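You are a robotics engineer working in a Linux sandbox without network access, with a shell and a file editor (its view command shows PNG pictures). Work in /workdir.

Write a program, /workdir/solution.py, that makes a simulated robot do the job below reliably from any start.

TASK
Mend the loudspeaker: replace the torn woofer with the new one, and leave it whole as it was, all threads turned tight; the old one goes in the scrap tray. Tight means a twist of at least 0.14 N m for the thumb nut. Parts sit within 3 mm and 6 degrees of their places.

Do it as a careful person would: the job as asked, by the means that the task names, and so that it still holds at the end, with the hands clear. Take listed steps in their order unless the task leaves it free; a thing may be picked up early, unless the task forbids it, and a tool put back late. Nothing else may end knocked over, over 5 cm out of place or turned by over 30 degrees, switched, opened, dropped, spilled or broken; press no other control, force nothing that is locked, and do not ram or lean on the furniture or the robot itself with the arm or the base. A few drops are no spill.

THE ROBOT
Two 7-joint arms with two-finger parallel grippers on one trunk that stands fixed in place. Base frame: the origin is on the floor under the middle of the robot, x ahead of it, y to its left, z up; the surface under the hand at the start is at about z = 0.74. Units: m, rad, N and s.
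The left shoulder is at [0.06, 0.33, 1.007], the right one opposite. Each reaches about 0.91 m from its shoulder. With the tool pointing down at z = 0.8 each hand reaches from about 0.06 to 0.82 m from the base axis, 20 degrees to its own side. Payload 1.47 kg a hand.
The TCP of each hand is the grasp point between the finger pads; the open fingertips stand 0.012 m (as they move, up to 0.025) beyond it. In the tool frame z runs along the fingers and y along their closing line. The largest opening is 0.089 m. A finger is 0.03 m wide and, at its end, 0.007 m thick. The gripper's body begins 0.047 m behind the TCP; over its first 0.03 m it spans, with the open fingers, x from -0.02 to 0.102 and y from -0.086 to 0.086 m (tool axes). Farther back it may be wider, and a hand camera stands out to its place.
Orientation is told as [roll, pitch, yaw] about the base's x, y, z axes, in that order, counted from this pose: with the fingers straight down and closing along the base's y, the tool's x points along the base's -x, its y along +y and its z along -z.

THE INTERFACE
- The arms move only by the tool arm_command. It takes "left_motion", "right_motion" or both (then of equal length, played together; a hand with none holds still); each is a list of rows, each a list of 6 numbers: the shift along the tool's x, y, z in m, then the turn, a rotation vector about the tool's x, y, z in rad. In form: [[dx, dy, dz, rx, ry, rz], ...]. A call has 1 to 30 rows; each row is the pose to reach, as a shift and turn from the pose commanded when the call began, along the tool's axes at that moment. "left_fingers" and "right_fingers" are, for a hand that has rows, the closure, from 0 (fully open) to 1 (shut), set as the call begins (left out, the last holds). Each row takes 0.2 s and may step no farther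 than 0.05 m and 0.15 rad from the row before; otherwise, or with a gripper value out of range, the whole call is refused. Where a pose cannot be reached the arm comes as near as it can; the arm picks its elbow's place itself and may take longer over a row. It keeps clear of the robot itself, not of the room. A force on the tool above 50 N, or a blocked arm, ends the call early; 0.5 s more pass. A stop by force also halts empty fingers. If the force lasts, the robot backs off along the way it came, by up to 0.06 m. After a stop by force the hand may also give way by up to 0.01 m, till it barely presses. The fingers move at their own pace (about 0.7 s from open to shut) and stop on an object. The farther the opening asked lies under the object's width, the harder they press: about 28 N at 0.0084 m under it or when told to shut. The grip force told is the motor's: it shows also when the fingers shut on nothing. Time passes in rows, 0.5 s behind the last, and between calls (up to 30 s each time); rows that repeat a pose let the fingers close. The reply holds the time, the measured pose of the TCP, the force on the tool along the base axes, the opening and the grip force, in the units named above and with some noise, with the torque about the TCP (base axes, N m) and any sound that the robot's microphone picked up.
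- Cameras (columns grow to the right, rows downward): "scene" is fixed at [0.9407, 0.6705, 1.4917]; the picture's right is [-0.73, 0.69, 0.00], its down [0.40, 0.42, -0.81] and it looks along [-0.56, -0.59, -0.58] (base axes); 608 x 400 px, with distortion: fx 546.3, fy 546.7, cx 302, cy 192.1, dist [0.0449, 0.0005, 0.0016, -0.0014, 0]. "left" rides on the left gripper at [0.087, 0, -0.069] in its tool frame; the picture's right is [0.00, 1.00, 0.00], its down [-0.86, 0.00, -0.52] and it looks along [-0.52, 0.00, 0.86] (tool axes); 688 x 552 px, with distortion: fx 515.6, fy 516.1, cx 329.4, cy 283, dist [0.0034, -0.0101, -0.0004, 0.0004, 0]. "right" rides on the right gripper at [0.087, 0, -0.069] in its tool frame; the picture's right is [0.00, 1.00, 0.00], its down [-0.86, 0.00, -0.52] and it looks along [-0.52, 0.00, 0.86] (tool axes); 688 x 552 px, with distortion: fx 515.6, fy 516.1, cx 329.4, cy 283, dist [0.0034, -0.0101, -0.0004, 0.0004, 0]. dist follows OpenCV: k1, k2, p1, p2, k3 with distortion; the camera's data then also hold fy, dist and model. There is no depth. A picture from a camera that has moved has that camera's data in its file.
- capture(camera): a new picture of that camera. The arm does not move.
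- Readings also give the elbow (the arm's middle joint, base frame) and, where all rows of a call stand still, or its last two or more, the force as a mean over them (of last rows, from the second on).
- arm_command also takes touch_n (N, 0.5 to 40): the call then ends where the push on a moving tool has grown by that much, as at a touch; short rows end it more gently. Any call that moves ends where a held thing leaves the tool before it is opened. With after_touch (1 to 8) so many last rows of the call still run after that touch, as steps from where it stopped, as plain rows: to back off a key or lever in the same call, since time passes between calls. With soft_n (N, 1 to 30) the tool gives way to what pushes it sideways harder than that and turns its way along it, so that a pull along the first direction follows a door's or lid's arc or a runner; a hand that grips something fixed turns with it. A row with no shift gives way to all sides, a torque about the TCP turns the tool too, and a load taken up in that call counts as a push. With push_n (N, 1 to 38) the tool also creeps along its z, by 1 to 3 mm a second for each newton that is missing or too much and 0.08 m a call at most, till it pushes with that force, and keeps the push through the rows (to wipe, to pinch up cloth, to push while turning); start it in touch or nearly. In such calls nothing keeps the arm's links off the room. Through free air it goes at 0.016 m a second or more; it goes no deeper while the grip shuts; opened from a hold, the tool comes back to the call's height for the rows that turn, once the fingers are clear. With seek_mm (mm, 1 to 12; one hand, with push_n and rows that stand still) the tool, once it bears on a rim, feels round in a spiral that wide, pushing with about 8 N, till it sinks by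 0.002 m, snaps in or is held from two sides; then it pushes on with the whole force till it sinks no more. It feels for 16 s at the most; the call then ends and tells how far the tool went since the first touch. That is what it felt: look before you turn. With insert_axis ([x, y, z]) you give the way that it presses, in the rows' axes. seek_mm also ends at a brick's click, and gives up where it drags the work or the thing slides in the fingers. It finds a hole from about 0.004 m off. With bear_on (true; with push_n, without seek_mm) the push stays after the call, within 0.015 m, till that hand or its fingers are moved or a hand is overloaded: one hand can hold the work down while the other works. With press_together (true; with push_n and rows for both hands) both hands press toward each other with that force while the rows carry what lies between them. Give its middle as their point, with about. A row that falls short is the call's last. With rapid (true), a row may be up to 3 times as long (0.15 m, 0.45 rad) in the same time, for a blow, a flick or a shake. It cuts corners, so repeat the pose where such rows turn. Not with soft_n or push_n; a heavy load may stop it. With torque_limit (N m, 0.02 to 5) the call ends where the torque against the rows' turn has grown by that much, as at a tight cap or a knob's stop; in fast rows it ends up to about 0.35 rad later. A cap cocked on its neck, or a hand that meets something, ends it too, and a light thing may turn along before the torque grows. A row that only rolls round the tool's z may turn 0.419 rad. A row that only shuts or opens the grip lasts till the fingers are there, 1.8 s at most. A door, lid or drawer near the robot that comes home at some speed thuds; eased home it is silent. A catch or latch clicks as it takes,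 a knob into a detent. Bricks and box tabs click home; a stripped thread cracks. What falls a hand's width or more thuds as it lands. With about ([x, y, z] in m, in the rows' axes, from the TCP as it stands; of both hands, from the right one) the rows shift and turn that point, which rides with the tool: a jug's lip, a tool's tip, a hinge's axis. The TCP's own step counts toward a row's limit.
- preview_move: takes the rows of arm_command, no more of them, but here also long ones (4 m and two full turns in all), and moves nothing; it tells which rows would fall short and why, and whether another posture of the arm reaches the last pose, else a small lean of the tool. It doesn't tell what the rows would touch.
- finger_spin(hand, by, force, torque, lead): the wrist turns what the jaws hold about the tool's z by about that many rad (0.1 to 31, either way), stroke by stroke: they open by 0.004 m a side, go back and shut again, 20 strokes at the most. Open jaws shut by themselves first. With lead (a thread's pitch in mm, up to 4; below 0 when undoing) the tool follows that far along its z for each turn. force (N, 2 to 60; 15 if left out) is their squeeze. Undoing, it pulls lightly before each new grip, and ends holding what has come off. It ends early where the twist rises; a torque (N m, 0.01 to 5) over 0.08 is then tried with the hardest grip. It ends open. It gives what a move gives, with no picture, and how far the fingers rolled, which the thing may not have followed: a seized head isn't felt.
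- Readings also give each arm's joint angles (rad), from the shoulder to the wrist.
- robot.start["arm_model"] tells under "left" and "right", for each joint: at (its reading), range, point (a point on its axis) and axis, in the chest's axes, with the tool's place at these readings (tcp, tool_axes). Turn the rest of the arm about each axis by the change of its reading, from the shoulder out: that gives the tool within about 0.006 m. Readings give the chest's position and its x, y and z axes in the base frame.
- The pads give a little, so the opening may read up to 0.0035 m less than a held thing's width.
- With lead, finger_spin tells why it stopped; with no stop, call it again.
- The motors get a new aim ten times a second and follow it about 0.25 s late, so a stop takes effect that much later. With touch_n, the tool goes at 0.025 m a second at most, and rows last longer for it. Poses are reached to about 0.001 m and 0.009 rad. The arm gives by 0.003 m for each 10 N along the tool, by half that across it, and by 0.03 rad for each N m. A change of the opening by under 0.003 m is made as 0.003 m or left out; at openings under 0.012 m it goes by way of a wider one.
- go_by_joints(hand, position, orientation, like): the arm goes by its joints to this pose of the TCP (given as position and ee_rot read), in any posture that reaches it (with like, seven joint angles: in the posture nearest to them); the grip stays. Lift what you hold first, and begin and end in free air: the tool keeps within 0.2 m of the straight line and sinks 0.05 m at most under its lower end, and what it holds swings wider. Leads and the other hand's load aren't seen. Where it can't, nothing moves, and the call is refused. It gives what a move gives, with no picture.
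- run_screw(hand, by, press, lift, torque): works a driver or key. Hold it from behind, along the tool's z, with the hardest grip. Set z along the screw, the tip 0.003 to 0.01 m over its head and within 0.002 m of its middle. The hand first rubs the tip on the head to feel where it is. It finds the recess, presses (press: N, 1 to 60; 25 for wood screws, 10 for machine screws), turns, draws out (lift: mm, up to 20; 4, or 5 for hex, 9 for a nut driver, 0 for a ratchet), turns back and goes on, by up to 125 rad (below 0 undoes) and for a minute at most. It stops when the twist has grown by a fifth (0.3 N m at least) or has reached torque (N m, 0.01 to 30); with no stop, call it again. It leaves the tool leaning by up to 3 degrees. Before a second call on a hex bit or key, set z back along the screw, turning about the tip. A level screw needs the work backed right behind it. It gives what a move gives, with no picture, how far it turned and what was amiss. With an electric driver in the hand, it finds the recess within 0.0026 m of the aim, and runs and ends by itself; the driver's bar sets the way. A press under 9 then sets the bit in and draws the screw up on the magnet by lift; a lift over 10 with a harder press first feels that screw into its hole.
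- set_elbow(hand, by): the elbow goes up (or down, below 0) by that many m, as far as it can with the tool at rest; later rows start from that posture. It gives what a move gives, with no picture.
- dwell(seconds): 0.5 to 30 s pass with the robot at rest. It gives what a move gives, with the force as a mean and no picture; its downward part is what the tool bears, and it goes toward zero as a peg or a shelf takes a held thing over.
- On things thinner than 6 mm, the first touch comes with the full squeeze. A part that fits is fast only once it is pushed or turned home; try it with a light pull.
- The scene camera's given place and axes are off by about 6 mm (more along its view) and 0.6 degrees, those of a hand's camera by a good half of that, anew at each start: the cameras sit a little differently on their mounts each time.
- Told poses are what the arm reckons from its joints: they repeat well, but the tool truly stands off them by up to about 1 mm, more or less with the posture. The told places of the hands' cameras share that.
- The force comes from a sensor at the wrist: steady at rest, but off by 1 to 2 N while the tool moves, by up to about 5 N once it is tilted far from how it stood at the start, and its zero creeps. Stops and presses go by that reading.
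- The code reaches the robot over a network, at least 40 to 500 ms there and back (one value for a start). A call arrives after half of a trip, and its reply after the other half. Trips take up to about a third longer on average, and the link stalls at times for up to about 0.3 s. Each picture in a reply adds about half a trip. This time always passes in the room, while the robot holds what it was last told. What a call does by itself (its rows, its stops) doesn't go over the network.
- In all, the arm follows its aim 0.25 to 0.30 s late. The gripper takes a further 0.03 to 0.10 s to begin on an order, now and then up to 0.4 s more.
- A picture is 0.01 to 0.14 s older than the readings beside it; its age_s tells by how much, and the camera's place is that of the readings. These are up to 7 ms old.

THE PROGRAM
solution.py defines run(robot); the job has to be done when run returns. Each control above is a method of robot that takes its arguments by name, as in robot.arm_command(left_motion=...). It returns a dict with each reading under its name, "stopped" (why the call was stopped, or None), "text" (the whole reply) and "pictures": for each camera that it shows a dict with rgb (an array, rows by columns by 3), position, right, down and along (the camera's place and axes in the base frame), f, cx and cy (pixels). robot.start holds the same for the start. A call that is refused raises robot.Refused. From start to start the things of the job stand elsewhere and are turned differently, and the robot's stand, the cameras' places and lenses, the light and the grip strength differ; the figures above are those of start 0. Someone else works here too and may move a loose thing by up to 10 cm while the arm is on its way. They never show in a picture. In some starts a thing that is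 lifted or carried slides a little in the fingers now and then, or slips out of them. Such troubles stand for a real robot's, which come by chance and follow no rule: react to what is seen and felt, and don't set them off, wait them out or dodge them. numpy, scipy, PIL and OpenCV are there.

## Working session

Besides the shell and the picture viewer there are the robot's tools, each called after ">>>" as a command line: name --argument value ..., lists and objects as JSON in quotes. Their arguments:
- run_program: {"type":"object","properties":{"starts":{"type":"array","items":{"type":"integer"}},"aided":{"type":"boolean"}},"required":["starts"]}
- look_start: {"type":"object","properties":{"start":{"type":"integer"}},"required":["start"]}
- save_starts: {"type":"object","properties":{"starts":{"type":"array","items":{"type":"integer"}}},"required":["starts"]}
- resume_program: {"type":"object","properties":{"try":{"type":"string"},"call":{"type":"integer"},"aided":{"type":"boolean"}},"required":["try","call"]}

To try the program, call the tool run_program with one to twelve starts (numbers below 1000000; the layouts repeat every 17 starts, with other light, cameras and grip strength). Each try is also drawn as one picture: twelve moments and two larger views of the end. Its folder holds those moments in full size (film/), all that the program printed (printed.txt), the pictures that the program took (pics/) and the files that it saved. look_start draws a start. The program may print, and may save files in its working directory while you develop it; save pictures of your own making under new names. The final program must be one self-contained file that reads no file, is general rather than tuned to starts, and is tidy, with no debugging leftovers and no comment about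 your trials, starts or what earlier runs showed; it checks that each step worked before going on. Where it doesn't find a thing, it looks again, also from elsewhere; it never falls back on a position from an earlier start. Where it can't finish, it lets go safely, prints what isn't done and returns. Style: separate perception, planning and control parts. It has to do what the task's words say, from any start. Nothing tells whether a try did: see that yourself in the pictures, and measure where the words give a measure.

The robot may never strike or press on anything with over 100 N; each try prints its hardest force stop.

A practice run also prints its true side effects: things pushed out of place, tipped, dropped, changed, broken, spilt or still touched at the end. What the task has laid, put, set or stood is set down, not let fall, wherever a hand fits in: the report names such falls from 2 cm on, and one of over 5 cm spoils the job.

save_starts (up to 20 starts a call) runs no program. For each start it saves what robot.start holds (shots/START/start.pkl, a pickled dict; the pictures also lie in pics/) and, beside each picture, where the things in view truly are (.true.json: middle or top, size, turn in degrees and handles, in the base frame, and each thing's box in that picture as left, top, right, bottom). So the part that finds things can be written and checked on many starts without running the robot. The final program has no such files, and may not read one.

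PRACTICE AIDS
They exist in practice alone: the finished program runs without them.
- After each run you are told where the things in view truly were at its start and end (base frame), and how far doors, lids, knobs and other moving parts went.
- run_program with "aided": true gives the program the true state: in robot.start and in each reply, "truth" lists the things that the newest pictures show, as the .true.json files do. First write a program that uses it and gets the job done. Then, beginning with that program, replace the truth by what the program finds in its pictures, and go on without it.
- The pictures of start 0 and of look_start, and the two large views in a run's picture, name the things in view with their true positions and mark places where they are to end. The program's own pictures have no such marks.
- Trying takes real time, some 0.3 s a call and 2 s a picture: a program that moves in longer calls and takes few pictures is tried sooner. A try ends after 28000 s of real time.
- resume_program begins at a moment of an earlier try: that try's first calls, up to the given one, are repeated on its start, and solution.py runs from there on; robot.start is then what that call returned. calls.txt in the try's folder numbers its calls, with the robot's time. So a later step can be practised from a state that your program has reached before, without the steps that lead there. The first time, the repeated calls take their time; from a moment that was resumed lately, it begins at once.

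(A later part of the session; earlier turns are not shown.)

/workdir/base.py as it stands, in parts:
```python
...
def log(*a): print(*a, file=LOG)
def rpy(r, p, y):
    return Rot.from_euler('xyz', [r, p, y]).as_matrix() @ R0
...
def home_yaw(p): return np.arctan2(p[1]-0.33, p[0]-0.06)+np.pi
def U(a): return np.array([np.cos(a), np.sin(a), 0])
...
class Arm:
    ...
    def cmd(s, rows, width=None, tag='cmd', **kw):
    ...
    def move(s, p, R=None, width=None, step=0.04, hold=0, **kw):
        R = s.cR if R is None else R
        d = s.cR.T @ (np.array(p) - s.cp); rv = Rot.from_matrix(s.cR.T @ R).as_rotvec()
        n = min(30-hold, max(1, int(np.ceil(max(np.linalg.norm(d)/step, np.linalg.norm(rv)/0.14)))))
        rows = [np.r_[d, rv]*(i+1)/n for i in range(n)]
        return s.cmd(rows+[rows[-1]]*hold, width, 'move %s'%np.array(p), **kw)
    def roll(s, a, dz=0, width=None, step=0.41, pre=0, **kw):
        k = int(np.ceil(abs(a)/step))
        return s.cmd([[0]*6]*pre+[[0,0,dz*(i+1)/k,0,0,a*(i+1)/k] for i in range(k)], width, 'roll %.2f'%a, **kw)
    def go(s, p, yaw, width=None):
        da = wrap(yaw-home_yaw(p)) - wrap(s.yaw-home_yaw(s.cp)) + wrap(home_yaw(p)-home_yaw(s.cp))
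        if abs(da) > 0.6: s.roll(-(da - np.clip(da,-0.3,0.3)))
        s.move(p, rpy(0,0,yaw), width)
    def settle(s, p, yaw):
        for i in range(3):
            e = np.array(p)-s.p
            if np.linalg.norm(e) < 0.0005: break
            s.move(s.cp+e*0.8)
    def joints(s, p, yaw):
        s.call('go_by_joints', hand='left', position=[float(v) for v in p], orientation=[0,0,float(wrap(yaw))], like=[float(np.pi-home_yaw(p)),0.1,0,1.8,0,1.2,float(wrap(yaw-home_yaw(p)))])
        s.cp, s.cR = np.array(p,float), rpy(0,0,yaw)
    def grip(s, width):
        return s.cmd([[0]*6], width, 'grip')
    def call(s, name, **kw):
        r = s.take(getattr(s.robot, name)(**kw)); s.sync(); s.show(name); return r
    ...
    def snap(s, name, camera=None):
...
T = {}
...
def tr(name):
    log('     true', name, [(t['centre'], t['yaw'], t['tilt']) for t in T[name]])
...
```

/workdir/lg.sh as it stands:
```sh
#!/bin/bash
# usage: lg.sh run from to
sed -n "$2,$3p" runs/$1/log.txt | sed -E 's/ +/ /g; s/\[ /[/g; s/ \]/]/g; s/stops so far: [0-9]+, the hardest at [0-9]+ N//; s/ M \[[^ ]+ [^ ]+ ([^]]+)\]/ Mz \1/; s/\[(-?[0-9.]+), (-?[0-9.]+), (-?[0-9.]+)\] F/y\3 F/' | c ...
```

View /workdir/tmp/m.png

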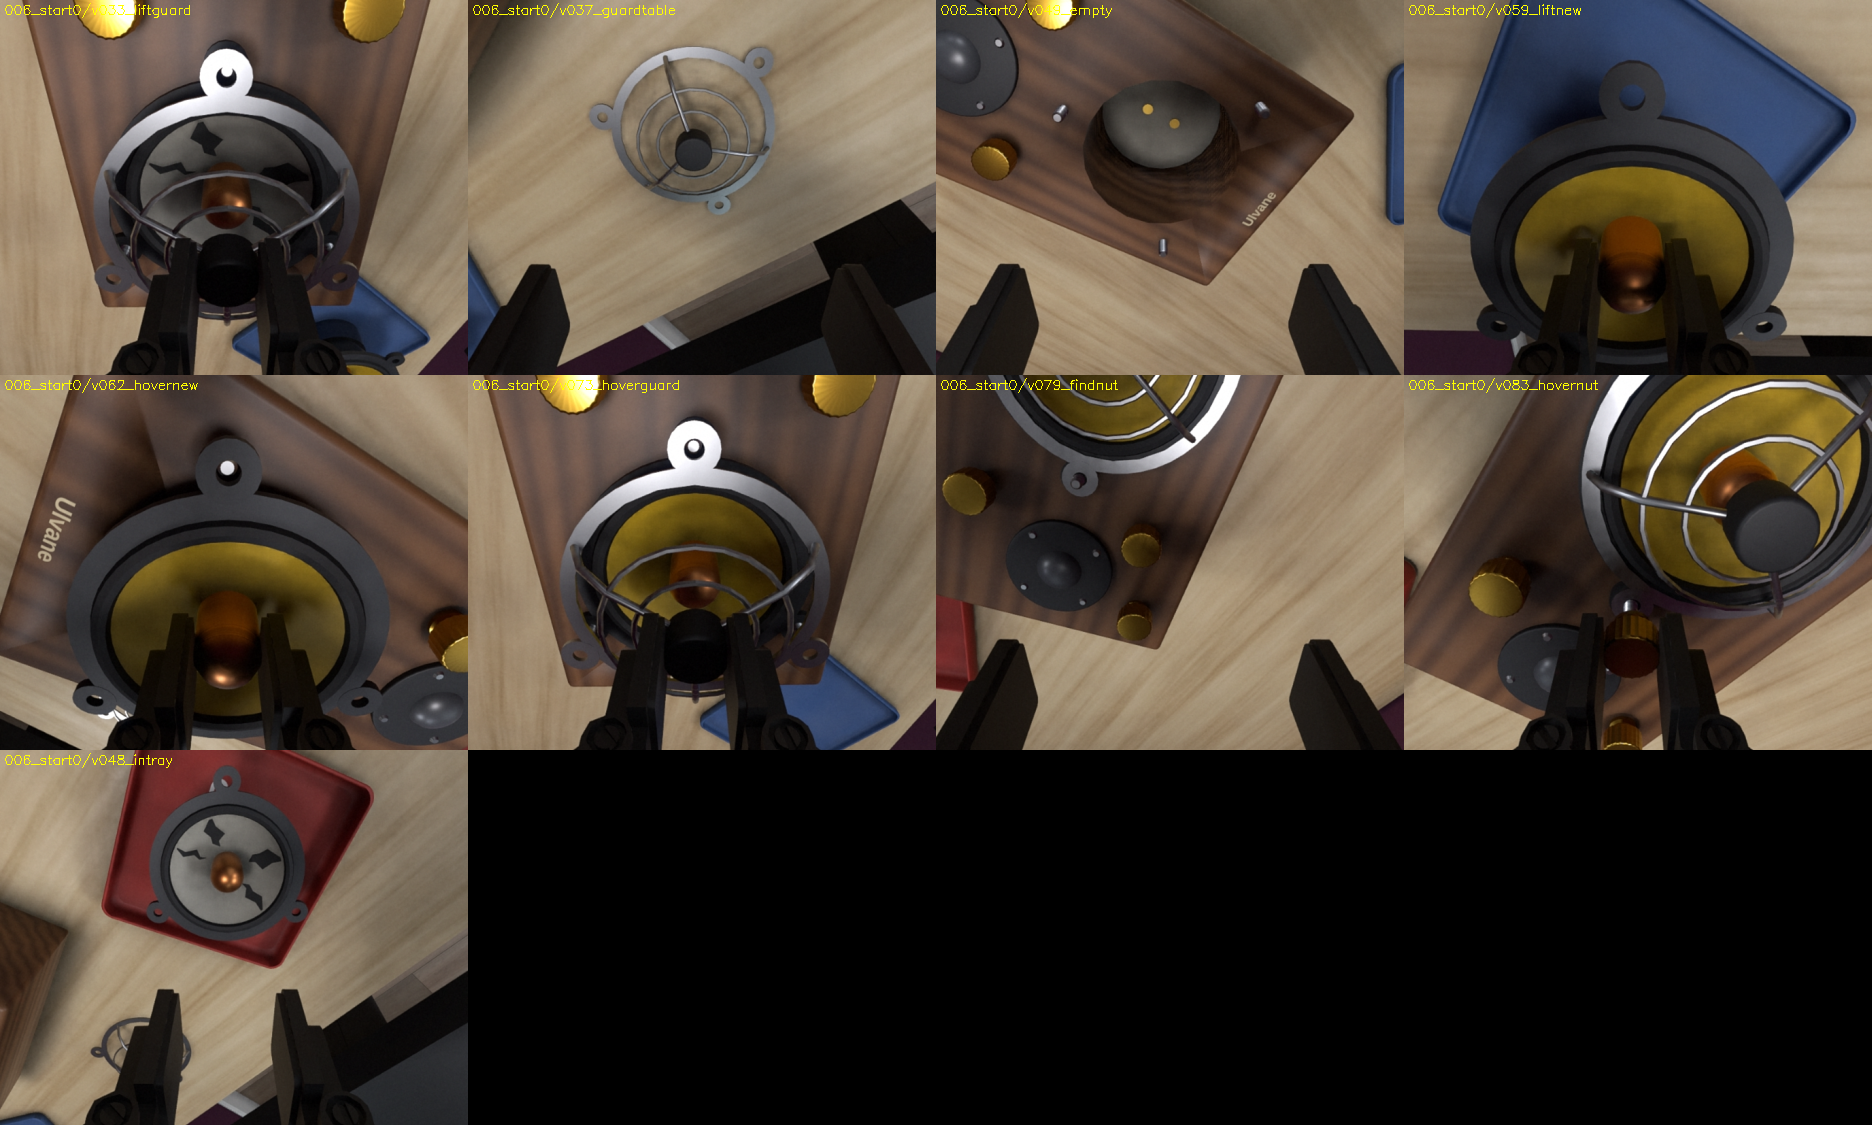

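```bash
cd /workdir; cat > ex2.py <<'EOF'
def run(robot):
    try: job(robot)
    except Exception: log(traceback.format_exc()); print('EXC')
def job(robot):
    L = Arm(robot,'left'); Rr = Arm(robot,'right')
    mode = {0.4323:'fine',0.3403:'fast',0.3455:'spin',0.3588:'offset',0.3482:'offset2',0.3558:'drag',0.4028:'medium'}[robot.start['left_position'][0]]
    log(mode)
    Rr.move([0.25,-0.45,1.1], rpy(0,0,0))
    L.joints([0.42,0.33,1.2], np.pi); L.snap('survey'); L.snap('scene','scene')
    def studs():
        N = np.array([t['centre'] for t in T['thumb nut']])*[1,1,0]
        return N.mean(0), N
    c, N = studs()
    def span(n, c):
        w = np.linspace(-2.85,2.85,115); a = np.arctan2(*(c-n)[1::-1])
        ok = w[np.abs(np.cos(home_yaw(n)+w-a))>0.6]
        return home_yaw(n)+ok[0], ok[-1]-ok[0]
    if mode == 'drag':
        for r in (0.68,0.69,0.70,0.71,0.72):
            p = np.array([0.06+r,0.33,0.905]); d = L.cR.T@(p-L.cp)
            log(r, robot.preview_move(left_motion=[[float(v) for v in d]+[0,0,0]])['text'])
        d = (c-[0.06,0.33,0]); d /= np.linalg.norm(d); y = home_yaw(c)+np.pi/2
        L.joints(c+0.96*Z, y); L.grip(0.034); L.snap('a'); L.move(c+0.9178*Z, step=0.01); L.grip(0)
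        for i in range(4): L.move(L.cp-0.01*d, step=0.003); 
        L.snap('b'); tr('speaker cabinet')
        L.move(L.cp+0.003*d); L.grip(0.034); L.move(L.cp+0.05*Z); L.snap('c'); tr('speaker cabinet')
        c, N = studs(); n = N[np.argmax(N[:,0])]
    else:
        n = N[np.argmin(np.abs(np.linalg.norm(N-[0.06,0.33,0],axis=1)-0.5))]
    y0, S = span(n, c); log(n, y0, S)
    L.joints(n+0.96*Z, home_yaw(n)); L.go(n+0.94*Z, y0, 0.029); L.settle(n+0.94*Z, y0); L.move(L.cp*[1,1,0]+0.9045*Z)
    def back(a, dz):
        k = int(np.ceil(abs(a)/0.41))
        L.cmd([[0]*6]*2+[[0,0,-0.017,0,0,0]]+[[0,0,-0.017,0,0,a*(j+1)/k] for j in range(k)]+[[0,0,-0.017,0,0,a],[0,0,dz,0,0,a],[0,0,dz,0,0,a]], 0.029, tag='back')
    def stroke(a, pull):
        k = int(np.ceil(abs(a)/0.41)); dz = a/2/np.pi*0.001
        L.grip(0)
        L.cmd([[0,0,dz*(j+1)/k,0,0,a*(j+1)/k] for j in range(k)]+([[0,0,dz-pull,0,0,a]]*3 if pull else []), tag='stroke')
        return -(dz-pull)
    if mode in ('fine','fast','spin','medium','drag'):
        L.grip(0)
        if mode == 'fine':
            for j in range(10): L.roll(-0.04)
            L.roll(-2.6, -0.0004)
        else: L.roll(-3.0, -0.0004)
        L.snap('loose'); tr('thumb nut')
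        if mode == 'drag':
            L.roll(3.0-S, -0.0004); back(S, 0.0008); stroke(-S, 0.0025)
        if mode == 'fine':
            L.roll(2.2, 0.0004)
            for j in range(40): L.roll(0.05)
        if mode in ('fast', 'medium'):
            L.grip(0.029); L.roll(3.0-S); L.grip(0)
            L.roll(S, 0.0005, step=0.41 if mode=='fast' else 0.19, torque_limit=0.08); L.snap('x'); tr('thumb nut')
            L.roll(0.6, step=0.03, torque_limit=0.1); L.call('dwell', seconds=0.5); L.snap('x'); tr('thumb nut')
            L.roll(0.6, step=0.03, torque_limit=0.1); L.call('dwell', seconds=0.5)
        if mode == 'spin':
            L.grip(0.029)
            L.call('finger_spin', hand='left', by=6, lead=1.0, force=30, torque=0.2); L.snap('x'); tr('thumb nut')
            L.grip(0); L.roll(0.6, step=0.03, torque_limit=0.2); L.call('dwell', seconds=0.5)
        L.snap('end'); tr('thumb nut')
        return
    f0 = L.f.copy()
    for i in range(11):
        dz = stroke(-S, 0.0025)
        if L.f[2]-f0[2] > -1.8: break
        back(S, dz)
    L.move(L.cp+0.006*Z); L.snap('off'); tr('thumb nut')
    base = L.cp*[1,1,0]; top = L.cp[2]
    for off in ([0.001,0.002,0.003,0.004] if mode=='offset' else [-0.0015,-0.0025,-0.0035]):
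        log('OFFSET', off)
        p = base + off*U(L.yaw + (0 if mode=='offset' else np.pi/2))
        L.move(p+top*Z); L.settle(p+top*Z, 0); L.move(L.cp-0.014*Z, step=0.001, touch_n=2); L.move(L.cp-0.001*Z, hold=2); L.snap('on'); tr('thumb nut')
        L.roll(3.0, 0.0005); L.snap('on'); tr('thumb nut')
        L.move(L.cp+0.0035*Z, hold=2); L.move(L.cp-0.0025*Z)
        L.roll(-3.5, -0.0008); L.move(L.cp+0.006*Z, step=0.002, touch_n=4); L.snap('off'); tr('thumb nut'); L.roll(0.5)
EOF
cat base.py ex2.py > solution.py
```

```text
(no output)
```

>>> run_program --starts '[0,1,2,3,4,5,15]' --aided true

```text
start 0: the program ran to its end; ended at 62 s after 63 calls; force stops 0; side effects: spk nut is still touched; picture: runs/007_start0/film.png
truly, at the start (base frame, m): speaker cabinet middle [0.627, 0.128, 0.807], turned -78.0 degrees; new woofer middle [0.425, 0.396, 0.781], turned -119.0 degrees; wire guard middle [0.62, 0.162, 0.884], turned -78.0 degrees; thumb nut middle [0.632, 0.108, 0.877], turned -78.0 degrees; thumb nut middle [0.664, 0.211, 0.877], turned -78.0 degrees; thumb nut middle [0.559, 0.188, 0.877], turned -78.0 degrees; torn woofer middle [0.62, 0.162, 0.843], turned -78.0 degrees; scrap tray top [0.516, -0.178, 0.744], turned -69.0 degrees; blue spares tray middle [0.429, 0.402, 0.746], turned -119.0 degrees; scrap tray middle [0.516, -0.178, 0.752], turned -69.0 degrees
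truly, at the end (base frame, m): speaker cabinet middle [0.627, 0.128, 0.807], turned -78.0 degrees; new woofer middle [0.425, 0.396, 0.781], turned -119.0 degrees; wire guard middle [0.62, 0.162, 0.884], turned -78.0 degrees; thumb nut middle [0.632, 0.108, 0.877], turned -78.0 degrees; thumb nut middle [0.664, 0.212, 0.877], turned -78.0 degrees; thumb nut middle [0.559, 0.188, 0.877], turned -99.0 degrees; torn woofer middle [0.62, 0.162, 0.843], turned -78.0 degrees; scrap tray top [0.516, -0.178, 0.744], turned -69.0 degrees; blue spares tray middle [0.429, 0.402, 0.746], turned -119.0 degrees; scrap tray middle [0.516, -0.178, 0.752], turned -69.0 degrees

start 1: the program ran to its end; ended at 40 s after 25 calls; force stops 0; side effects: spk nut is still touched; picture: runs/007_start1/film.png
truly, at the start (base frame, m): speaker cabinet middle [0.493, 0.058, 0.807], turned -127.0 degrees; new woofer middle [0.429, 0.358, 0.781], turned -93.0 degrees; wire guard middle [0.514, 0.086, 0.884], turned -127.0 degrees; thumb nut middle [0.481, 0.042, 0.877], turned -127.0 degrees; thumb nut middle [0.581, 0.084, 0.877], turned -127.0 degrees; thumb nut middle [0.494, 0.149, 0.877], turned -127.0 degrees; torn woofer middle [0.514, 0.086, 0.843], turned -127.0 degrees; scrap tray top [0.413, -0.266, 0.744], turned -78.0 degrees; scrap tray middle [0.413, -0.266, 0.752], turned -78.0 degrees; blue spares tray middle [0.43, 0.366, 0.746], turned -93.0 degrees
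truly, at the end (base frame, m): speaker cabinet middle [0.493, 0.058, 0.807], turned -127.0 degrees; new woofer middle [0.429, 0.358, 0.781], turned -93.0 degrees; wire guard middle [0.514, 0.086, 0.884], turned -127.0 degrees; thumb nut middle [0.481, 0.042, 0.877], turned -131.0 degrees; thumb nut middle [0.581, 0.084, 0.877], turned -127.0 degrees; torn woofer middle [0.514, 0.086, 0.843], turned -127.0 degrees; scrap tray top [0.413, -0.266, 0.744], turned -78.0 degrees; scrap tray middle [0.413, -0.266, 0.752], turned -78.0 degrees; blue spares tray middle [0.43, 0.366, 0.746], turned -93.0 degrees

start 2: the program ran to its end; ended at 48 s after 21 calls; force stops 0; side effects: spk nut is still touched; picture: runs/007_start2/film.png
truly, at the start (base frame, m): speaker cabinet middle [0.527, 0.183, 0.807], turned -103.0 degrees; new woofer middle [0.572, 0.431, 0.781], turned -90.0 degrees; wire guard middle [0.535, 0.217, 0.884], turned -103.0 degrees; thumb nut middle [0.522, 0.163, 0.877], turned -103.0 degrees; thumb nut middle [0.596, 0.242, 0.877], turned -103.0 degrees; thumb nut middle [0.491, 0.267, 0.877], turned -103.0 degrees; torn woofer middle [0.535, 0.217, 0.843], turned -103.0 degrees; scrap tray top [0.542, -0.094, 0.744], turned -79.0 degrees; scrap tray middle [0.542, -0.094, 0.752], turned -79.0 degrees
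truly, at the end (base frame, m): speaker cabinet middle [0.527, 0.183, 0.807], turned -103.0 degrees; new woofer middle [0.572, 0.431, 0.781], turned -90.0 degrees; wire guard middle [0.535, 0.217, 0.884], turned -103.0 degrees; thumb nut middle [0.522, 0.163, 0.877], turned -119.0 degrees; thumb nut middle [0.596, 0.242, 0.877], turned -103.0 degrees; thumb nut middle [0.491, 0.267, 0.877], turned -103.0 degrees; torn woofer middle [0.535, 0.217, 0.843], turned -103.0 degrees; scrap tray top [0.542, -0.094, 0.744], turned -79.0 degrees; scrap tray middle [0.542, -0.094, 0.752], turned -79.0 degrees; blue spares tray middle [0.572, 0.439, 0.746], turned -90.0 degrees

start 3: the program ran to its end; ended at 184 s after 84 calls; force stops 0; side effects: spk nut is still touched; picture: runs/007_start3/film.png
truly, at the start (base frame, m): speaker cabinet middle [0.561, 0.077, 0.807], turned -79.0 degrees; new woofer middle [0.525, 0.349, 0.781], turned -111.0 degrees; wire guard middle [0.555, 0.111, 0.884], turned -79.0 degrees; thumb nut middle [0.565, 0.057, 0.877], turned -79.0 degrees; thumb nut middle [0.601, 0.159, 0.877], turned -79.0 degrees; thumb nut middle [0.494, 0.139, 0.877], turned -79.0 degrees; torn woofer middle [0.555, 0.111, 0.843], turned -79.0 degrees; scrap tray top [0.566, -0.199, 0.744], turned -83.0 degrees
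truly, at the end (base frame, m): speaker cabinet middle [0.561, 0.077, 0.807], turned -79.0 degrees; new woofer middle [0.525, 0.349, 0.781], turned -111.0 degrees; wire guard middle [0.555, 0.111, 0.884], turned -79.0 degrees; thumb nut middle [0.565, 0.057, 0.877], turned -79.0 degrees; thumb nut middle [0.601, 0.159, 0.877], turned -79.0 degrees; thumb nut middle [0.497, 0.137, 0.89], turned 34.0 degrees; torn woofer middle [0.555, 0.111, 0.843], turned -79.0 degrees; scrap tray top [0.566, -0.199, 0.744], turned -83.0 degrees; blue spares tray middle [0.528, 0.356, 0.746], turned -111.0 degrees; scrap tray middle [0.566, -0.199, 0.752], turned -83.0 degrees

start 4: the program ran to its end; ended at 144 s after 72 calls; force stops 0; side effects: spk nut is still touched; picture: runs/007_start4/film.png
truly, at the start (base frame, m): speaker cabinet middle [0.506, 0.171, 0.807], turned -113.0 degrees; new woofer middle [0.507, 0.42, 0.781], turned -96.0 degrees; wire guard middle [0.52, 0.203, 0.884], turned -113.0 degrees; thumb nut middle [0.498, 0.152, 0.877], turned -113.0 degrees; thumb nut middle [0.585, 0.217, 0.877], turned -113.0 degrees; thumb nut middle [0.485, 0.259, 0.877], turned -113.0 degrees; torn woofer middle [0.52, 0.203, 0.843], turned -113.0 degrees; scrap tray top [0.541, -0.144, 0.744], turned -113.0 degrees; scrap tray middle [0.541, -0.144, 0.752], turned -113.0 degrees; blue spares tray middle [0.508, 0.427, 0.746], turned -96.0 degrees
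truly, at the end (base frame, m): speaker cabinet middle [0.505, 0.17, 0.807], turned -114.0 degrees; new woofer middle [0.507, 0.42, 0.781], turned -96.0 degrees; wire guard middle [0.519, 0.202, 0.884], turned -114.0 degrees; thumb nut middle [0.496, 0.15, 0.891], turned 6.0 degrees; thumb nut middle [0.584, 0.215, 0.877], turned -114.0 degrees; torn woofer middle [0.519, 0.202, 0.843], turned -114.0 degrees; scrap tray top [0.541, -0.144, 0.744], turned -113.0 degrees; blue spares tray middle [0.508, 0.427, 0.746], turned -96.0 degrees; scrap tray middle [0.541, -0.144, 0.752], turned -113.0 degrees

start 5: the program ran to its end; ended at 34 s after 25 calls; force stops 0; side effects: spk nut is still touched; picture: runs/007_start5/film.png
truly, at the start (base frame, m): speaker cabinet middle [0.61, 0.088, 0.807], turned -76.0 degrees; new woofer middle [0.428, 0.401, 0.781], turned -74.0 degrees; wire guard middle [0.601, 0.122, 0.884], turned -76.0 degrees; thumb nut middle [0.614, 0.068, 0.877], turned -76.0 degrees; thumb nut middle [0.645, 0.172, 0.877], turned -76.0 degrees; thumb nut middle [0.54, 0.147, 0.877], turned -76.0 degrees; torn woofer middle [0.601, 0.122, 0.843], turned -76.0 degrees; scrap tray top [0.392, -0.197, 0.744], turned -128.0 degrees; blue spares tray middle [0.426, 0.408, 0.746], turned -74.0 degrees; scrap tray middle [0.392, -0.197, 0.752], turned -128.0 degrees
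truly, at the end (base frame, m): speaker cabinet middle [0.61, 0.088, 0.807], turned -76.0 degrees; new woofer middle [0.428, 0.401, 0.781], turned -74.0 degrees; wire guard middle [0.601, 0.122, 0.884], turned -76.0 degrees; thumb nut middle [0.614, 0.068, 0.877], turned -76.0 degrees; thumb nut middle [0.645, 0.172, 0.877], turned -76.0 degrees; thumb nut middle [0.54, 0.147, 0.877], turned -74.0 degrees; torn woofer middle [0.601, 0.122, 0.843], turned -76.0 degrees; scrap tray top [0.392, -0.197, 0.744], turned -128.0 degrees; blue spares tray middle [0.426, 0.408, 0.746], turned -74.0 degrees; scrap tray middle [0.392, -0.197, 0.752], turned -128.0 degrees

start 15: the program ran to its end; ended at 54 s after 35 calls; force stops 0; side effects: spk nut is still touched; picture: runs/007_start15/film.png
truly, at the start (base frame, m): speaker cabinet middle [0.684, 0.224, 0.807], turned -136.0 degrees; new woofer middle [0.48, 0.474, 0.781], turned -88.0 degrees; wire guard middle [0.709, 0.248, 0.884], turned -136.0 degrees; thumb nut middle [0.67, 0.21, 0.877], turned -136.0 degrees; thumb nut middle [0.774, 0.237, 0.877], turned -136.0 degrees; thumb nut middle [0.699, 0.314, 0.877], turned -136.0 degrees; torn woofer middle [0.709, 0.248, 0.843], turned -136.0 degrees; scrap tray top [0.579, -0.061, 0.744], turned -58.0 degrees; scrap tray middle [0.579, -0.061, 0.752], turned -58.0 degrees
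truly, at the end (base frame, m): speaker cabinet middle [0.654, 0.231, 0.807], turned -129.0 degrees; new woofer middle [0.48, 0.474, 0.781], turned -88.0 degrees; wire guard middle [0.676, 0.258, 0.884], turned -129.0 degrees; thumb nut middle [0.641, 0.215, 0.877], turned -129.0 degrees; thumb nut middle [0.742, 0.254, 0.879], turned 165.0 degrees; thumb nut middle [0.657, 0.322, 0.877], turned -129.0 degrees; torn woofer middle [0.676, 0.258, 0.843], turned -129.0 degrees; scrap tray top [0.579, -0.061, 0.744], turned -58.0 degrees; blue spares tray middle [0.48, 0.481, 0.746], turned -88.0 degrees; scrap tray middle [0.579, -0.061, 0.752], turned -58.0 degrees
```

```bash
cd /workdir; grep "^roll" runs/007_start0/log.txt | sed -E 's/^roll ([^ ]+).*\] \[[^,]*, [^,]*, ([^]]*)\] F.*M \[ *[^ ]+ +[^ ]+ +([^] ]+) *\].*q7 [^ ]+(.*)/\1:\2:\3\4/' | tr -s ' \n' ' '; echo; for s in 1 5 2; do echo == $s; ./lg.sh 007_start$s 13 100 250 | grep -v snap | sed -E 's/p \[[^]]*\]//; s/stopped in row ([0-9]+) \(left hand\)/STOP \1/'; done
```

```text
2.55:0.312:0. -0.04:0.053:-0.09 -0.04:0.096:-0.08 -0.04:0.131:-0.05 -0.04:0.169:-0.04 -0.04:0.211:-0.05 -0.04:0.255:-0.06 -0.04:0.293:-0.04 -0.04:0.333:-0.03 -0.04:0.373:-0.02 -0.04:0.415:-0.04 -2.60:3.021:-0.03 2.20:0.815:0.01 0.05:0.763:0. 0.05:0.719:0.01 0.05:0.668:0. 0.05:0.618:0.01 0.05:0.564:0.01 0.05:0.515:0.01 0.05:0.466:0.01 0.05:0.413:0. 0.05:0.363:0.01 0.05:0.319:0. 0.05:0.269:0.02 0.05:0.218:0.01 0.05:0.169:0.05 0.05:0.115:0.06 0.05:0.069:0.08 0.05:0.019:0.07 0.05:-0.03:0.14 0.05:-0.08:0.15 0.05:-0.127:0.14 0.05:-0.176:0.12 0.05:-0.227:0.21 0.05:-0.274:0.24 0.05:-0.323:0.27 0.05:-0.373:0.33 0.05:-0.426:0.23 0.05:-0.476:0.18 0.05:-0.527:0.15 0.05:-0.581:0.15 0.05:-0.628:0.16 0.05:-0.677:0.17 0.05:-0.727:0.16 0.05:-0.771:0.27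 0.05:-0.82:0.22 0.05:-0.873:0.19 0.05:-0.928:0.13 0.05:-0.979:0.07 0.05:-0.996:0.04 0.05:-1.0:0.04 0.05:-1.002:0.04 0.05:-1.002:0.05 
== 1
move [0.481 0.0418 0.9045] t 20.9  y0.04 F [-1.5 -0.3 -0.6] Mz 0.03 w 0.0288 0.0 q7 -2.463 
grip t 22.2  y0.04 F [-1.15 -1.19 0.19] Mz 0.03 w 0.0209 28.5 q7 -2.463 
roll -3.00 t 24.7  y3.04 F [-6.4 0.9 4.] Mz -0.03 w 0.0209 27.9 q7 0.482 
 true thumb nut [([0.481, 0.042, 0.877], 45.0, 0), ([0.581, 0.084, 0.877], -127.0, 0), ([0.494, 0.149, 0.877], -127.0, 0)]
grip t 27.0  y3.049 F [-0.71 -0.31 0.42] Mz -0.01 w 0.0293 0.0 q7 0.489 
roll -1.90 t 28.9  y-1.34 F [-0.8 -1.6 0.5] Mz -0.02 w 0.0293 0.1 q7 2.363 
grip t 30.2  y-1.346 F [-1.92 -1.25 0.85] Mz 0.01 w 0.0209 28.2 q7 2.356 
roll 4.90 t 32.9  y1.843 F [-0.3 0.5 0.2] Mz -0.1 w 0.0205 28.2 q7 -0.681 STOP 10: the torque grew by the amount asked; the commanded pose is now the measured one 
 true thumb nut [([0.481, 0.042, 0.877], -130.0, 0), ([0.581, 0.084, 0.877], -127.0, 0), ([0.494, 0.149, 0.877], -127.0, 0)]
roll 0.60 t 34.7  y1.832 F [0. 0.6 -0.2] Mz -0.12 w 0.0205 27.8 q7 -0.691 STOP 2: the torque grew by the amount asked; the commanded pose is now the measured one 
dwell t 36.1  y1.836 F [-0.01 0.5 -0.2] Mz -0.02 w 0.0205 27.9 q7 -0.688 
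 true thumb nut [([0.481, 0.042, 0.877], -130.0, 0), ([0.581, 0.084, 0.877], -127.0, 0), ([0.494, 0.149, 0.877], -127.0, 0)]
roll 0.60 t 37.8  y1.829 F [0.2 0.3 0.2] Mz -0.14 w 0.0205 28.1 q7 -0.695 STOP 2: the torque grew by the amount asked; the commanded pose is now the measured one 
dwell t 39.2  y1.833 F [0.16 0.27 0.19] Mz -0.02 w 0.0205 27.9 q7 -0.691 
 true thumb nut [([0.481, 0.042, 0.877], -131.0, 0), ([0.581, 0.084, 0.877], -127.0, 0), ([0.494, 0.149, 0.877], -127.0, 0)]
== 5
move [0.5402 0.1473 0.9045] t 16.7  y-0.072 F [-0.1 0.3 -0.2] Mz 0. w 0.0287 0.0 q7 -2.808 
grip t 17.7  y-0.072 F [0.09 1.02 -0.14] Mz 0. w 0.0209 27.9 q7 -2.806 
roll -3.00 t 20.0  y2.929 F [3.9 -1. -0.1] Mz -0.02 w 0.0209 27.6 q7 0.141 
 true thumb nut [([0.614, 0.068, 0.877], -76.0, 0), ([0.645, 0.172, 0.877], -76.0, 0), ([0.54, 0.147, 0.877], 95.0, 0)]
grip t 21.3  y2.931 F [1.08 0.05 -0.41] Mz 0. w 0.0296 0.0 q7 0.148 
roll -2.70 t 23.4  y-0.653 F [0.4 0.3 -0.1] Mz 0. w 0.0296 0.1 q7 2.784 
grip t 24.5  y-0.656 F [0.3 0.41 0.38] Mz 0. w 0.0209 28.0 q7 2.78 
roll 5.70 t 28.9  y2.747 F [1.6 0.8 0.7] Mz -0.07 w 0.0209 28.2 q7 -0.033 STOP 17: the torque grew by the amount asked; the commanded pose is now the measured one 
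 true thumb nut [([0.614, 0.068, 0.877], -76.0, 0), ([0.645, 0.172, 0.877], -76.0, 0), ([0.54, 0.147, 0.877], -69.0, 0)]
roll 0.60 t 30.4  y2.697 F [0.2 0.7 0.] Mz -0.05 w 0.0209 27.8 q7 -0.082 STOP 3: the torque grew by the amount asked; the commanded pose is now the measured one 
dwell t 31.5  y2.697 F [0.39 0.4 -0.03] Mz -0.02 w 0.0209 28.2 q7 -0.08 
 true thumb nut [([0.614, 0.068, 0.877], -76.0, 0), ([0.645, 0.172, 0.877], -76.0, 0), ([0.54, 0.147, 0.877], -72.0, 0)]
roll 0.60 t 32.8  y2.672 F [0.1 -0.1 -0.1] Mz -0.02 w 0.0209 27.9 q7 -0.105 STOP 3: the torque grew by the amount asked; the commanded pose is now the measured one 
dwell t 33.9  y2.672 F [0.05 -0.1 -0.19] Mz -0.01 w 0.0209 27.9 q7 -0.105 
 true thumb nut [([0.614, 0.068, 0.877], -76.0, 0), ([0.645, 0.172, 0.877], -76.0, 0), ([0.54, 0.147, 0.877], -74.0, 0)]
== 2
move [0.5216 0.1627 0.9045] t 19.5  y0.448 F [0.1 0.4 0.3] Mz 0. w 0.0289 0.0 q7 -2.313 
grip t 20.9  y0.448 F [-0.14 0.69 0.31] Mz -0.01 w 0.0207 28.1 q7 -2.313 
roll -3.00 t 23.5  y-2.831 F [3.6 0.2 -0.1] Mz 0. w 0.0207 28.3 q7 0.667 
 true thumb nut [([0.522, 0.163, 0.877], 69.0, 0), ([0.596, 0.242, 0.877], -103.0, 0), ([0.491, 0.267, 0.877], -103.0, 0)]
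grip t 25.6  y-2.84 F [0.94 0.26 -0.17] Mz -0.01 w 0.0296 0.1 q7 0.663 
finger_spin t 42.1  y1.215 F [0.17 0.23 0.2] Mz -0.01 w 0.0315 0.0 q7 -1.553 the twist at the wrist rose to the torque asked for ['fingers rolled: 2.409', 'strokes: 3']
 true thumb nut [([0.522, 0.163, 0.877], -118.0, 0), ([0.596, 0.242, 0.877], -103.0, 0), ([0.491, 0.267, 0.877], -103.0, 0)]
grip t 44.2  y1.213 F [0.18 0.23 0.16] Mz -0.05 w 0.0207 28.4 q7 -1.553 
roll 0.60 t 45.6  y1.202 F [-0.1 0.7 0.1] Mz -0.22 w 0.0207 27.7 q7 -1.564 STOP 2: the torque grew by the amount asked; the commanded pose is now the measured one 
dwell t 47.0  y1.208 F [0.06 0.12 0.51] Mz -0.1 w 0.0207 28.3 q7 -1.559 
 true thumb nut [([0.522, 0.163, 0.877], -119.0, 0), ([0.596, 0.242, 0.877], -103.0, 0), ([0.491, 0.267, 0.877], -103.0, 0)]
```

```bash
cd /workdir && ls && cat base.py && cat cam.py && cat vw.py && cat lg.sh
```

```text
base.py
cam.py
ex1.py
ex2.py
lg.sh
mont.py
pics
runs
shots
solution.py
start0
t1.py
t2.py
tmp
vw.py
import numpy as np, pickle, time, cv2, traceback
from scipy.spatial.transform import Rotation as Rot
np.set_printoptions(precision=4, suppress=True, linewidth=200)
R0 = np.diag([-1.0, 1.0, -1.0])
LOG = open('log.txt', 'w', buffering=1)
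def log(*a): print(*a, file=LOG)
def rpy(r, p, y):
    return Rot.from_euler('xyz', [r, p, y]).as_matrix() @ R0
def wrap(a): return (a+np.pi)%(2*np.pi)-np.pi
def home_yaw(p): return np.arctan2(p[1]-0.33, p[0]-0.06)+np.pi
def U(a): return np.array([np.cos(a), np.sin(a), 0])
Z = np.array([0,0,1.0])
class Arm:
    n = 0
    def __init__(s, robot, side):
        s.robot, s.side = robot, side
        s.take(robot.start); s.sync(); s.f0 = np.zeros(3)
    def take(s, r):
        s.r = r
        s.p = np.array(r[s.side+'_position']); s.R = rpy(*r[s.side+'_ee_rot'])
        s.f = np.array(r.get(s.side+'_mean force', r[s.side+'_contact_force'])); s.m = np.array(r[s.side+'_moment'])
        s.w = r[s.side+'_grip_width']; s.q = r[s.side+'_joint angles']
        return r
    def sync(s): s.cp, s.cR = s.p.copy(), s.R.copy()
    @property
    def yaw(s): return np.arctan2(-s.cR[1,0], -s.cR[0,0])
    def cmd(s, rows, width=None, tag='cmd', **kw):
        rows = [[float(v) for v in r] for r in rows]
        a = {s.side+'_motion': rows}
        if width is not None: a[s.side+'_fingers'] = float(np.clip(1-width/0.089,0,1))
        r = s.take(s.robot.arm_command(**a, **kw))
        if r['stopped'] or 'out of reach' in r['text'] or 'push_n' in kw: s.sync()
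        else: s.cp, s.cR = s.cp + s.cR@rows[-1][:3], s.cR@Rot.from_rotvec(rows[-1][3:]).as_matrix()
        s.show(tag)
        return r
    def move(s, p, R=None, width=None, step=0.04, hold=0, **kw):
        R = s.cR if R is None else R
        d = s.cR.T @ (np.array(p) - s.cp); rv = Rot.from_matrix(s.cR.T @ R).as_rotvec()
        n = min(30-hold, max(1, int(np.ceil(max(np.linalg.norm(d)/step, np.linalg.norm(rv)/0.14)))))
        rows = [np.r_[d, rv]*(i+1)/n for i in range(n)]
        return s.cmd(rows+[rows[-1]]*hold, width, 'move %s'%np.array(p), **kw)
    def roll(s, a, dz=0, width=None, step=0.41, pre=0, **kw):
        k = int(np.ceil(abs(a)/step))
        return s.cmd([[0]*6]*pre+[[0,0,dz*(i+1)/k,0,0,a*(i+1)/k] for i in range(k)], width, 'roll %.2f'%a, **kw)
    def go(s, p, yaw, width=None):
        da = wrap(yaw-home_yaw(p)) - wrap(s.yaw-home_yaw(s.cp)) + wrap(home_yaw(p)-home_yaw(s.cp))
        if abs(da) > 0.6: s.roll(-(da - np.clip(da,-0.3,0.3)))
        s.move(p, rpy(0,0,yaw), width)
    def settle(s, p, yaw):
        for i in range(3):
            e = np.array(p)-s.p
            if np.linalg.norm(e) < 0.0005: break
            s.move(s.cp+e*0.8)
    def joints(s, p, yaw):
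        s.call('go_by_joints', hand='left', position=[float(v) for v in p], orientation=[0,0,float(wrap(yaw))], like=[float(np.pi-home_yaw(p)),0.1,0,1.8,0,1.2,float(wrap(yaw-home_yaw(p)))])
        s.cp, s.cR = np.array(p,float), rpy(0,0,yaw)
    def grip(s, width):
        return s.cmd([[0]*6], width, 'grip')
    def call(s, name, **kw):
        r = s.take(getattr(s.robot, name)(**kw)); s.sync(); s.show(name); return r
    def show(s, tag):
        r = s.r
        extra = [l for l in r['text'].split('\n') if not l.startswith(('left_','right_','chest','clock','truth', 'left joints allow','stopped'))]
        log(tag, 't', r['clock'], 'p', s.p, r[s.side+'_ee_rot'], 'F', s.f, 'M', s.m, 'w', s.w, r[s.side+'_grip_force'], 'q7', s.q[6], r['stopped'] or '', extra or '')
    def snap(s, name, camera=None):
        r = s.robot.capture(camera=camera or s.side)
        pic = dict(r['pictures'][camera or s.side]); pic['png'] = cv2.imencode('.png', pic.pop('rgb'))[1]
        Arm.n += 1
        pickle.dump(dict(pic=pic, truth=r.get('truth'), p=s.p, R=s.R, w=s.w, q=s.q), open('v%03d_%s.pkl'%(Arm.n,name),'wb'))
        log('  snap', Arm.n, name)
        for t in r.get('truth', []):
            if 'centre' in t: T.setdefault(t['name'], []); 
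        for k in T:
            if truth(r,k): T[k] = truth(r,k)
        return r
T = {}
def truth(r, name):
    return [t for t in r['truth'] if t['name']==name and 'centre' in t]
def tr(name):
    log('     true', name, [(t['centre'], t['yaw'], t['tilt']) for t in T[name]])
def axis(t):
    return np.array(t['centre']) - 0.007*U(np.radians(t['yaw']))
import numpy as np, cv2, json
from scipy.spatial.transform import Rotation as Rot
from scipy.optimize import least_squares
np.set_printoptions(precision=4, suppress=True, linewidth=200)
class Cam:
    def __init__(s, d, corr=None):
        s.d = d
        s.p = np.array(d['position'], float)
        R = np.array([d['right'], d['down'], d['along']], float).T
        u,_,vt = np.linalg.svd(R); s.R = u@vt
        if corr is not None:
            s.p = s.p + s.R @ corr[:3]; s.R = s.R @ Rot.from_rotvec(corr[3:6]).as_matrix()
        s.K = np.array([[d['f'],0,d['cx']],[0,d['fy'],d['cy']],[0,0,1]]); s.D = np.array(d['dist'],float)
    def proj(s, P):
        Q = (np.atleast_2d(P)-s.p) @ s.R
        return cv2.projectPoints(Q.astype(float), np.zeros(3), np.zeros(3), s.K, s.D)[0][:,0]
    def ray(s, uv):
        n = cv2.undistortPoints(np.array(uv,float).reshape(-1,1,2), s.K, s.D)[:,0]
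        return np.c_[n, np.ones(len(n))] @ s.R.T
    def at(s, uv, z):
        r = s.ray(uv); return s.p + r*((z-s.p[2])/r[:,2])[:,None]
def load(f):
    d = json.load(open(f+'.json')); d['rgb'] = cv2.imread(f+'.png')[:,:,::-1].copy(); return d
def circle(c, r, n=90):
    a = np.linspace(0,2*np.pi,n); return np.c_[c[0]+r*np.cos(a), c[1]+r*np.sin(a), np.full(n,c[2])]
def draw(im, uv, col, sc=1, th=1):
    cv2.polylines(im, [np.round(((uv+0.5)*sc-0.5)*16).astype(np.int32)], False, col, th, cv2.LINE_AA, 4)
import sys, glob, pickle, cv2, numpy as np
def loadv(f):
    d = pickle.load(open(f,'rb')); d['pic']['rgb'] = cv2.imdecode(d['pic']['png'],1); return d
def sheet(ims, cols, out='tmp/m.png'):
    H=max(i.shape[0] for i in ims); W=max(i.shape[1] for i in ims)
    ims=[cv2.copyMakeBorder(i,0,H-i.shape[0],0,W-i.shape[1],0) for i in ims]
    while len(ims)%cols: ims.append(ims[0]*0)
    cv2.imwrite(out,np.vstack([np.hstack(ims[i:i+cols]) for i in range(0,len(ims),cols)])[:,:,::-1])
if __name__=='__main__':
    cols=int(sys.argv[1]); sc=float(sys.argv[2]); ims=[]
    for pat in sys.argv[3:]:
        for f in sorted(glob.glob('runs/'+pat+'.pkl')):
            im=cv2.resize(loadv(f)['pic']['rgb'],None,fx=sc,fy=sc,interpolation=cv2.INTER_AREA)
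            cv2.putText(im,f[5:-4],(4,14),0,0.45,(255,255,0),1); ims.append(im)
    sheet(ims,cols)
#!/bin/bash
# usage: lg.sh run from to
sed -n "$2,$3p" runs/$1/log.txt | sed -E 's/ +/ /g; s/\[ /[/g; s/ \]/]/g; s/stops so far: [0-9]+, the hardest at [0-9]+ N//; s/ M \[[^ ]+ [^ ]+ ([^]]+)\]/ Mz \1/; s/\[(-?[0-9.]+), (-?[0-9.]+), (-?[0-9.]+)\] F/y\3 F/' | cut -c1-${4:-170}
```

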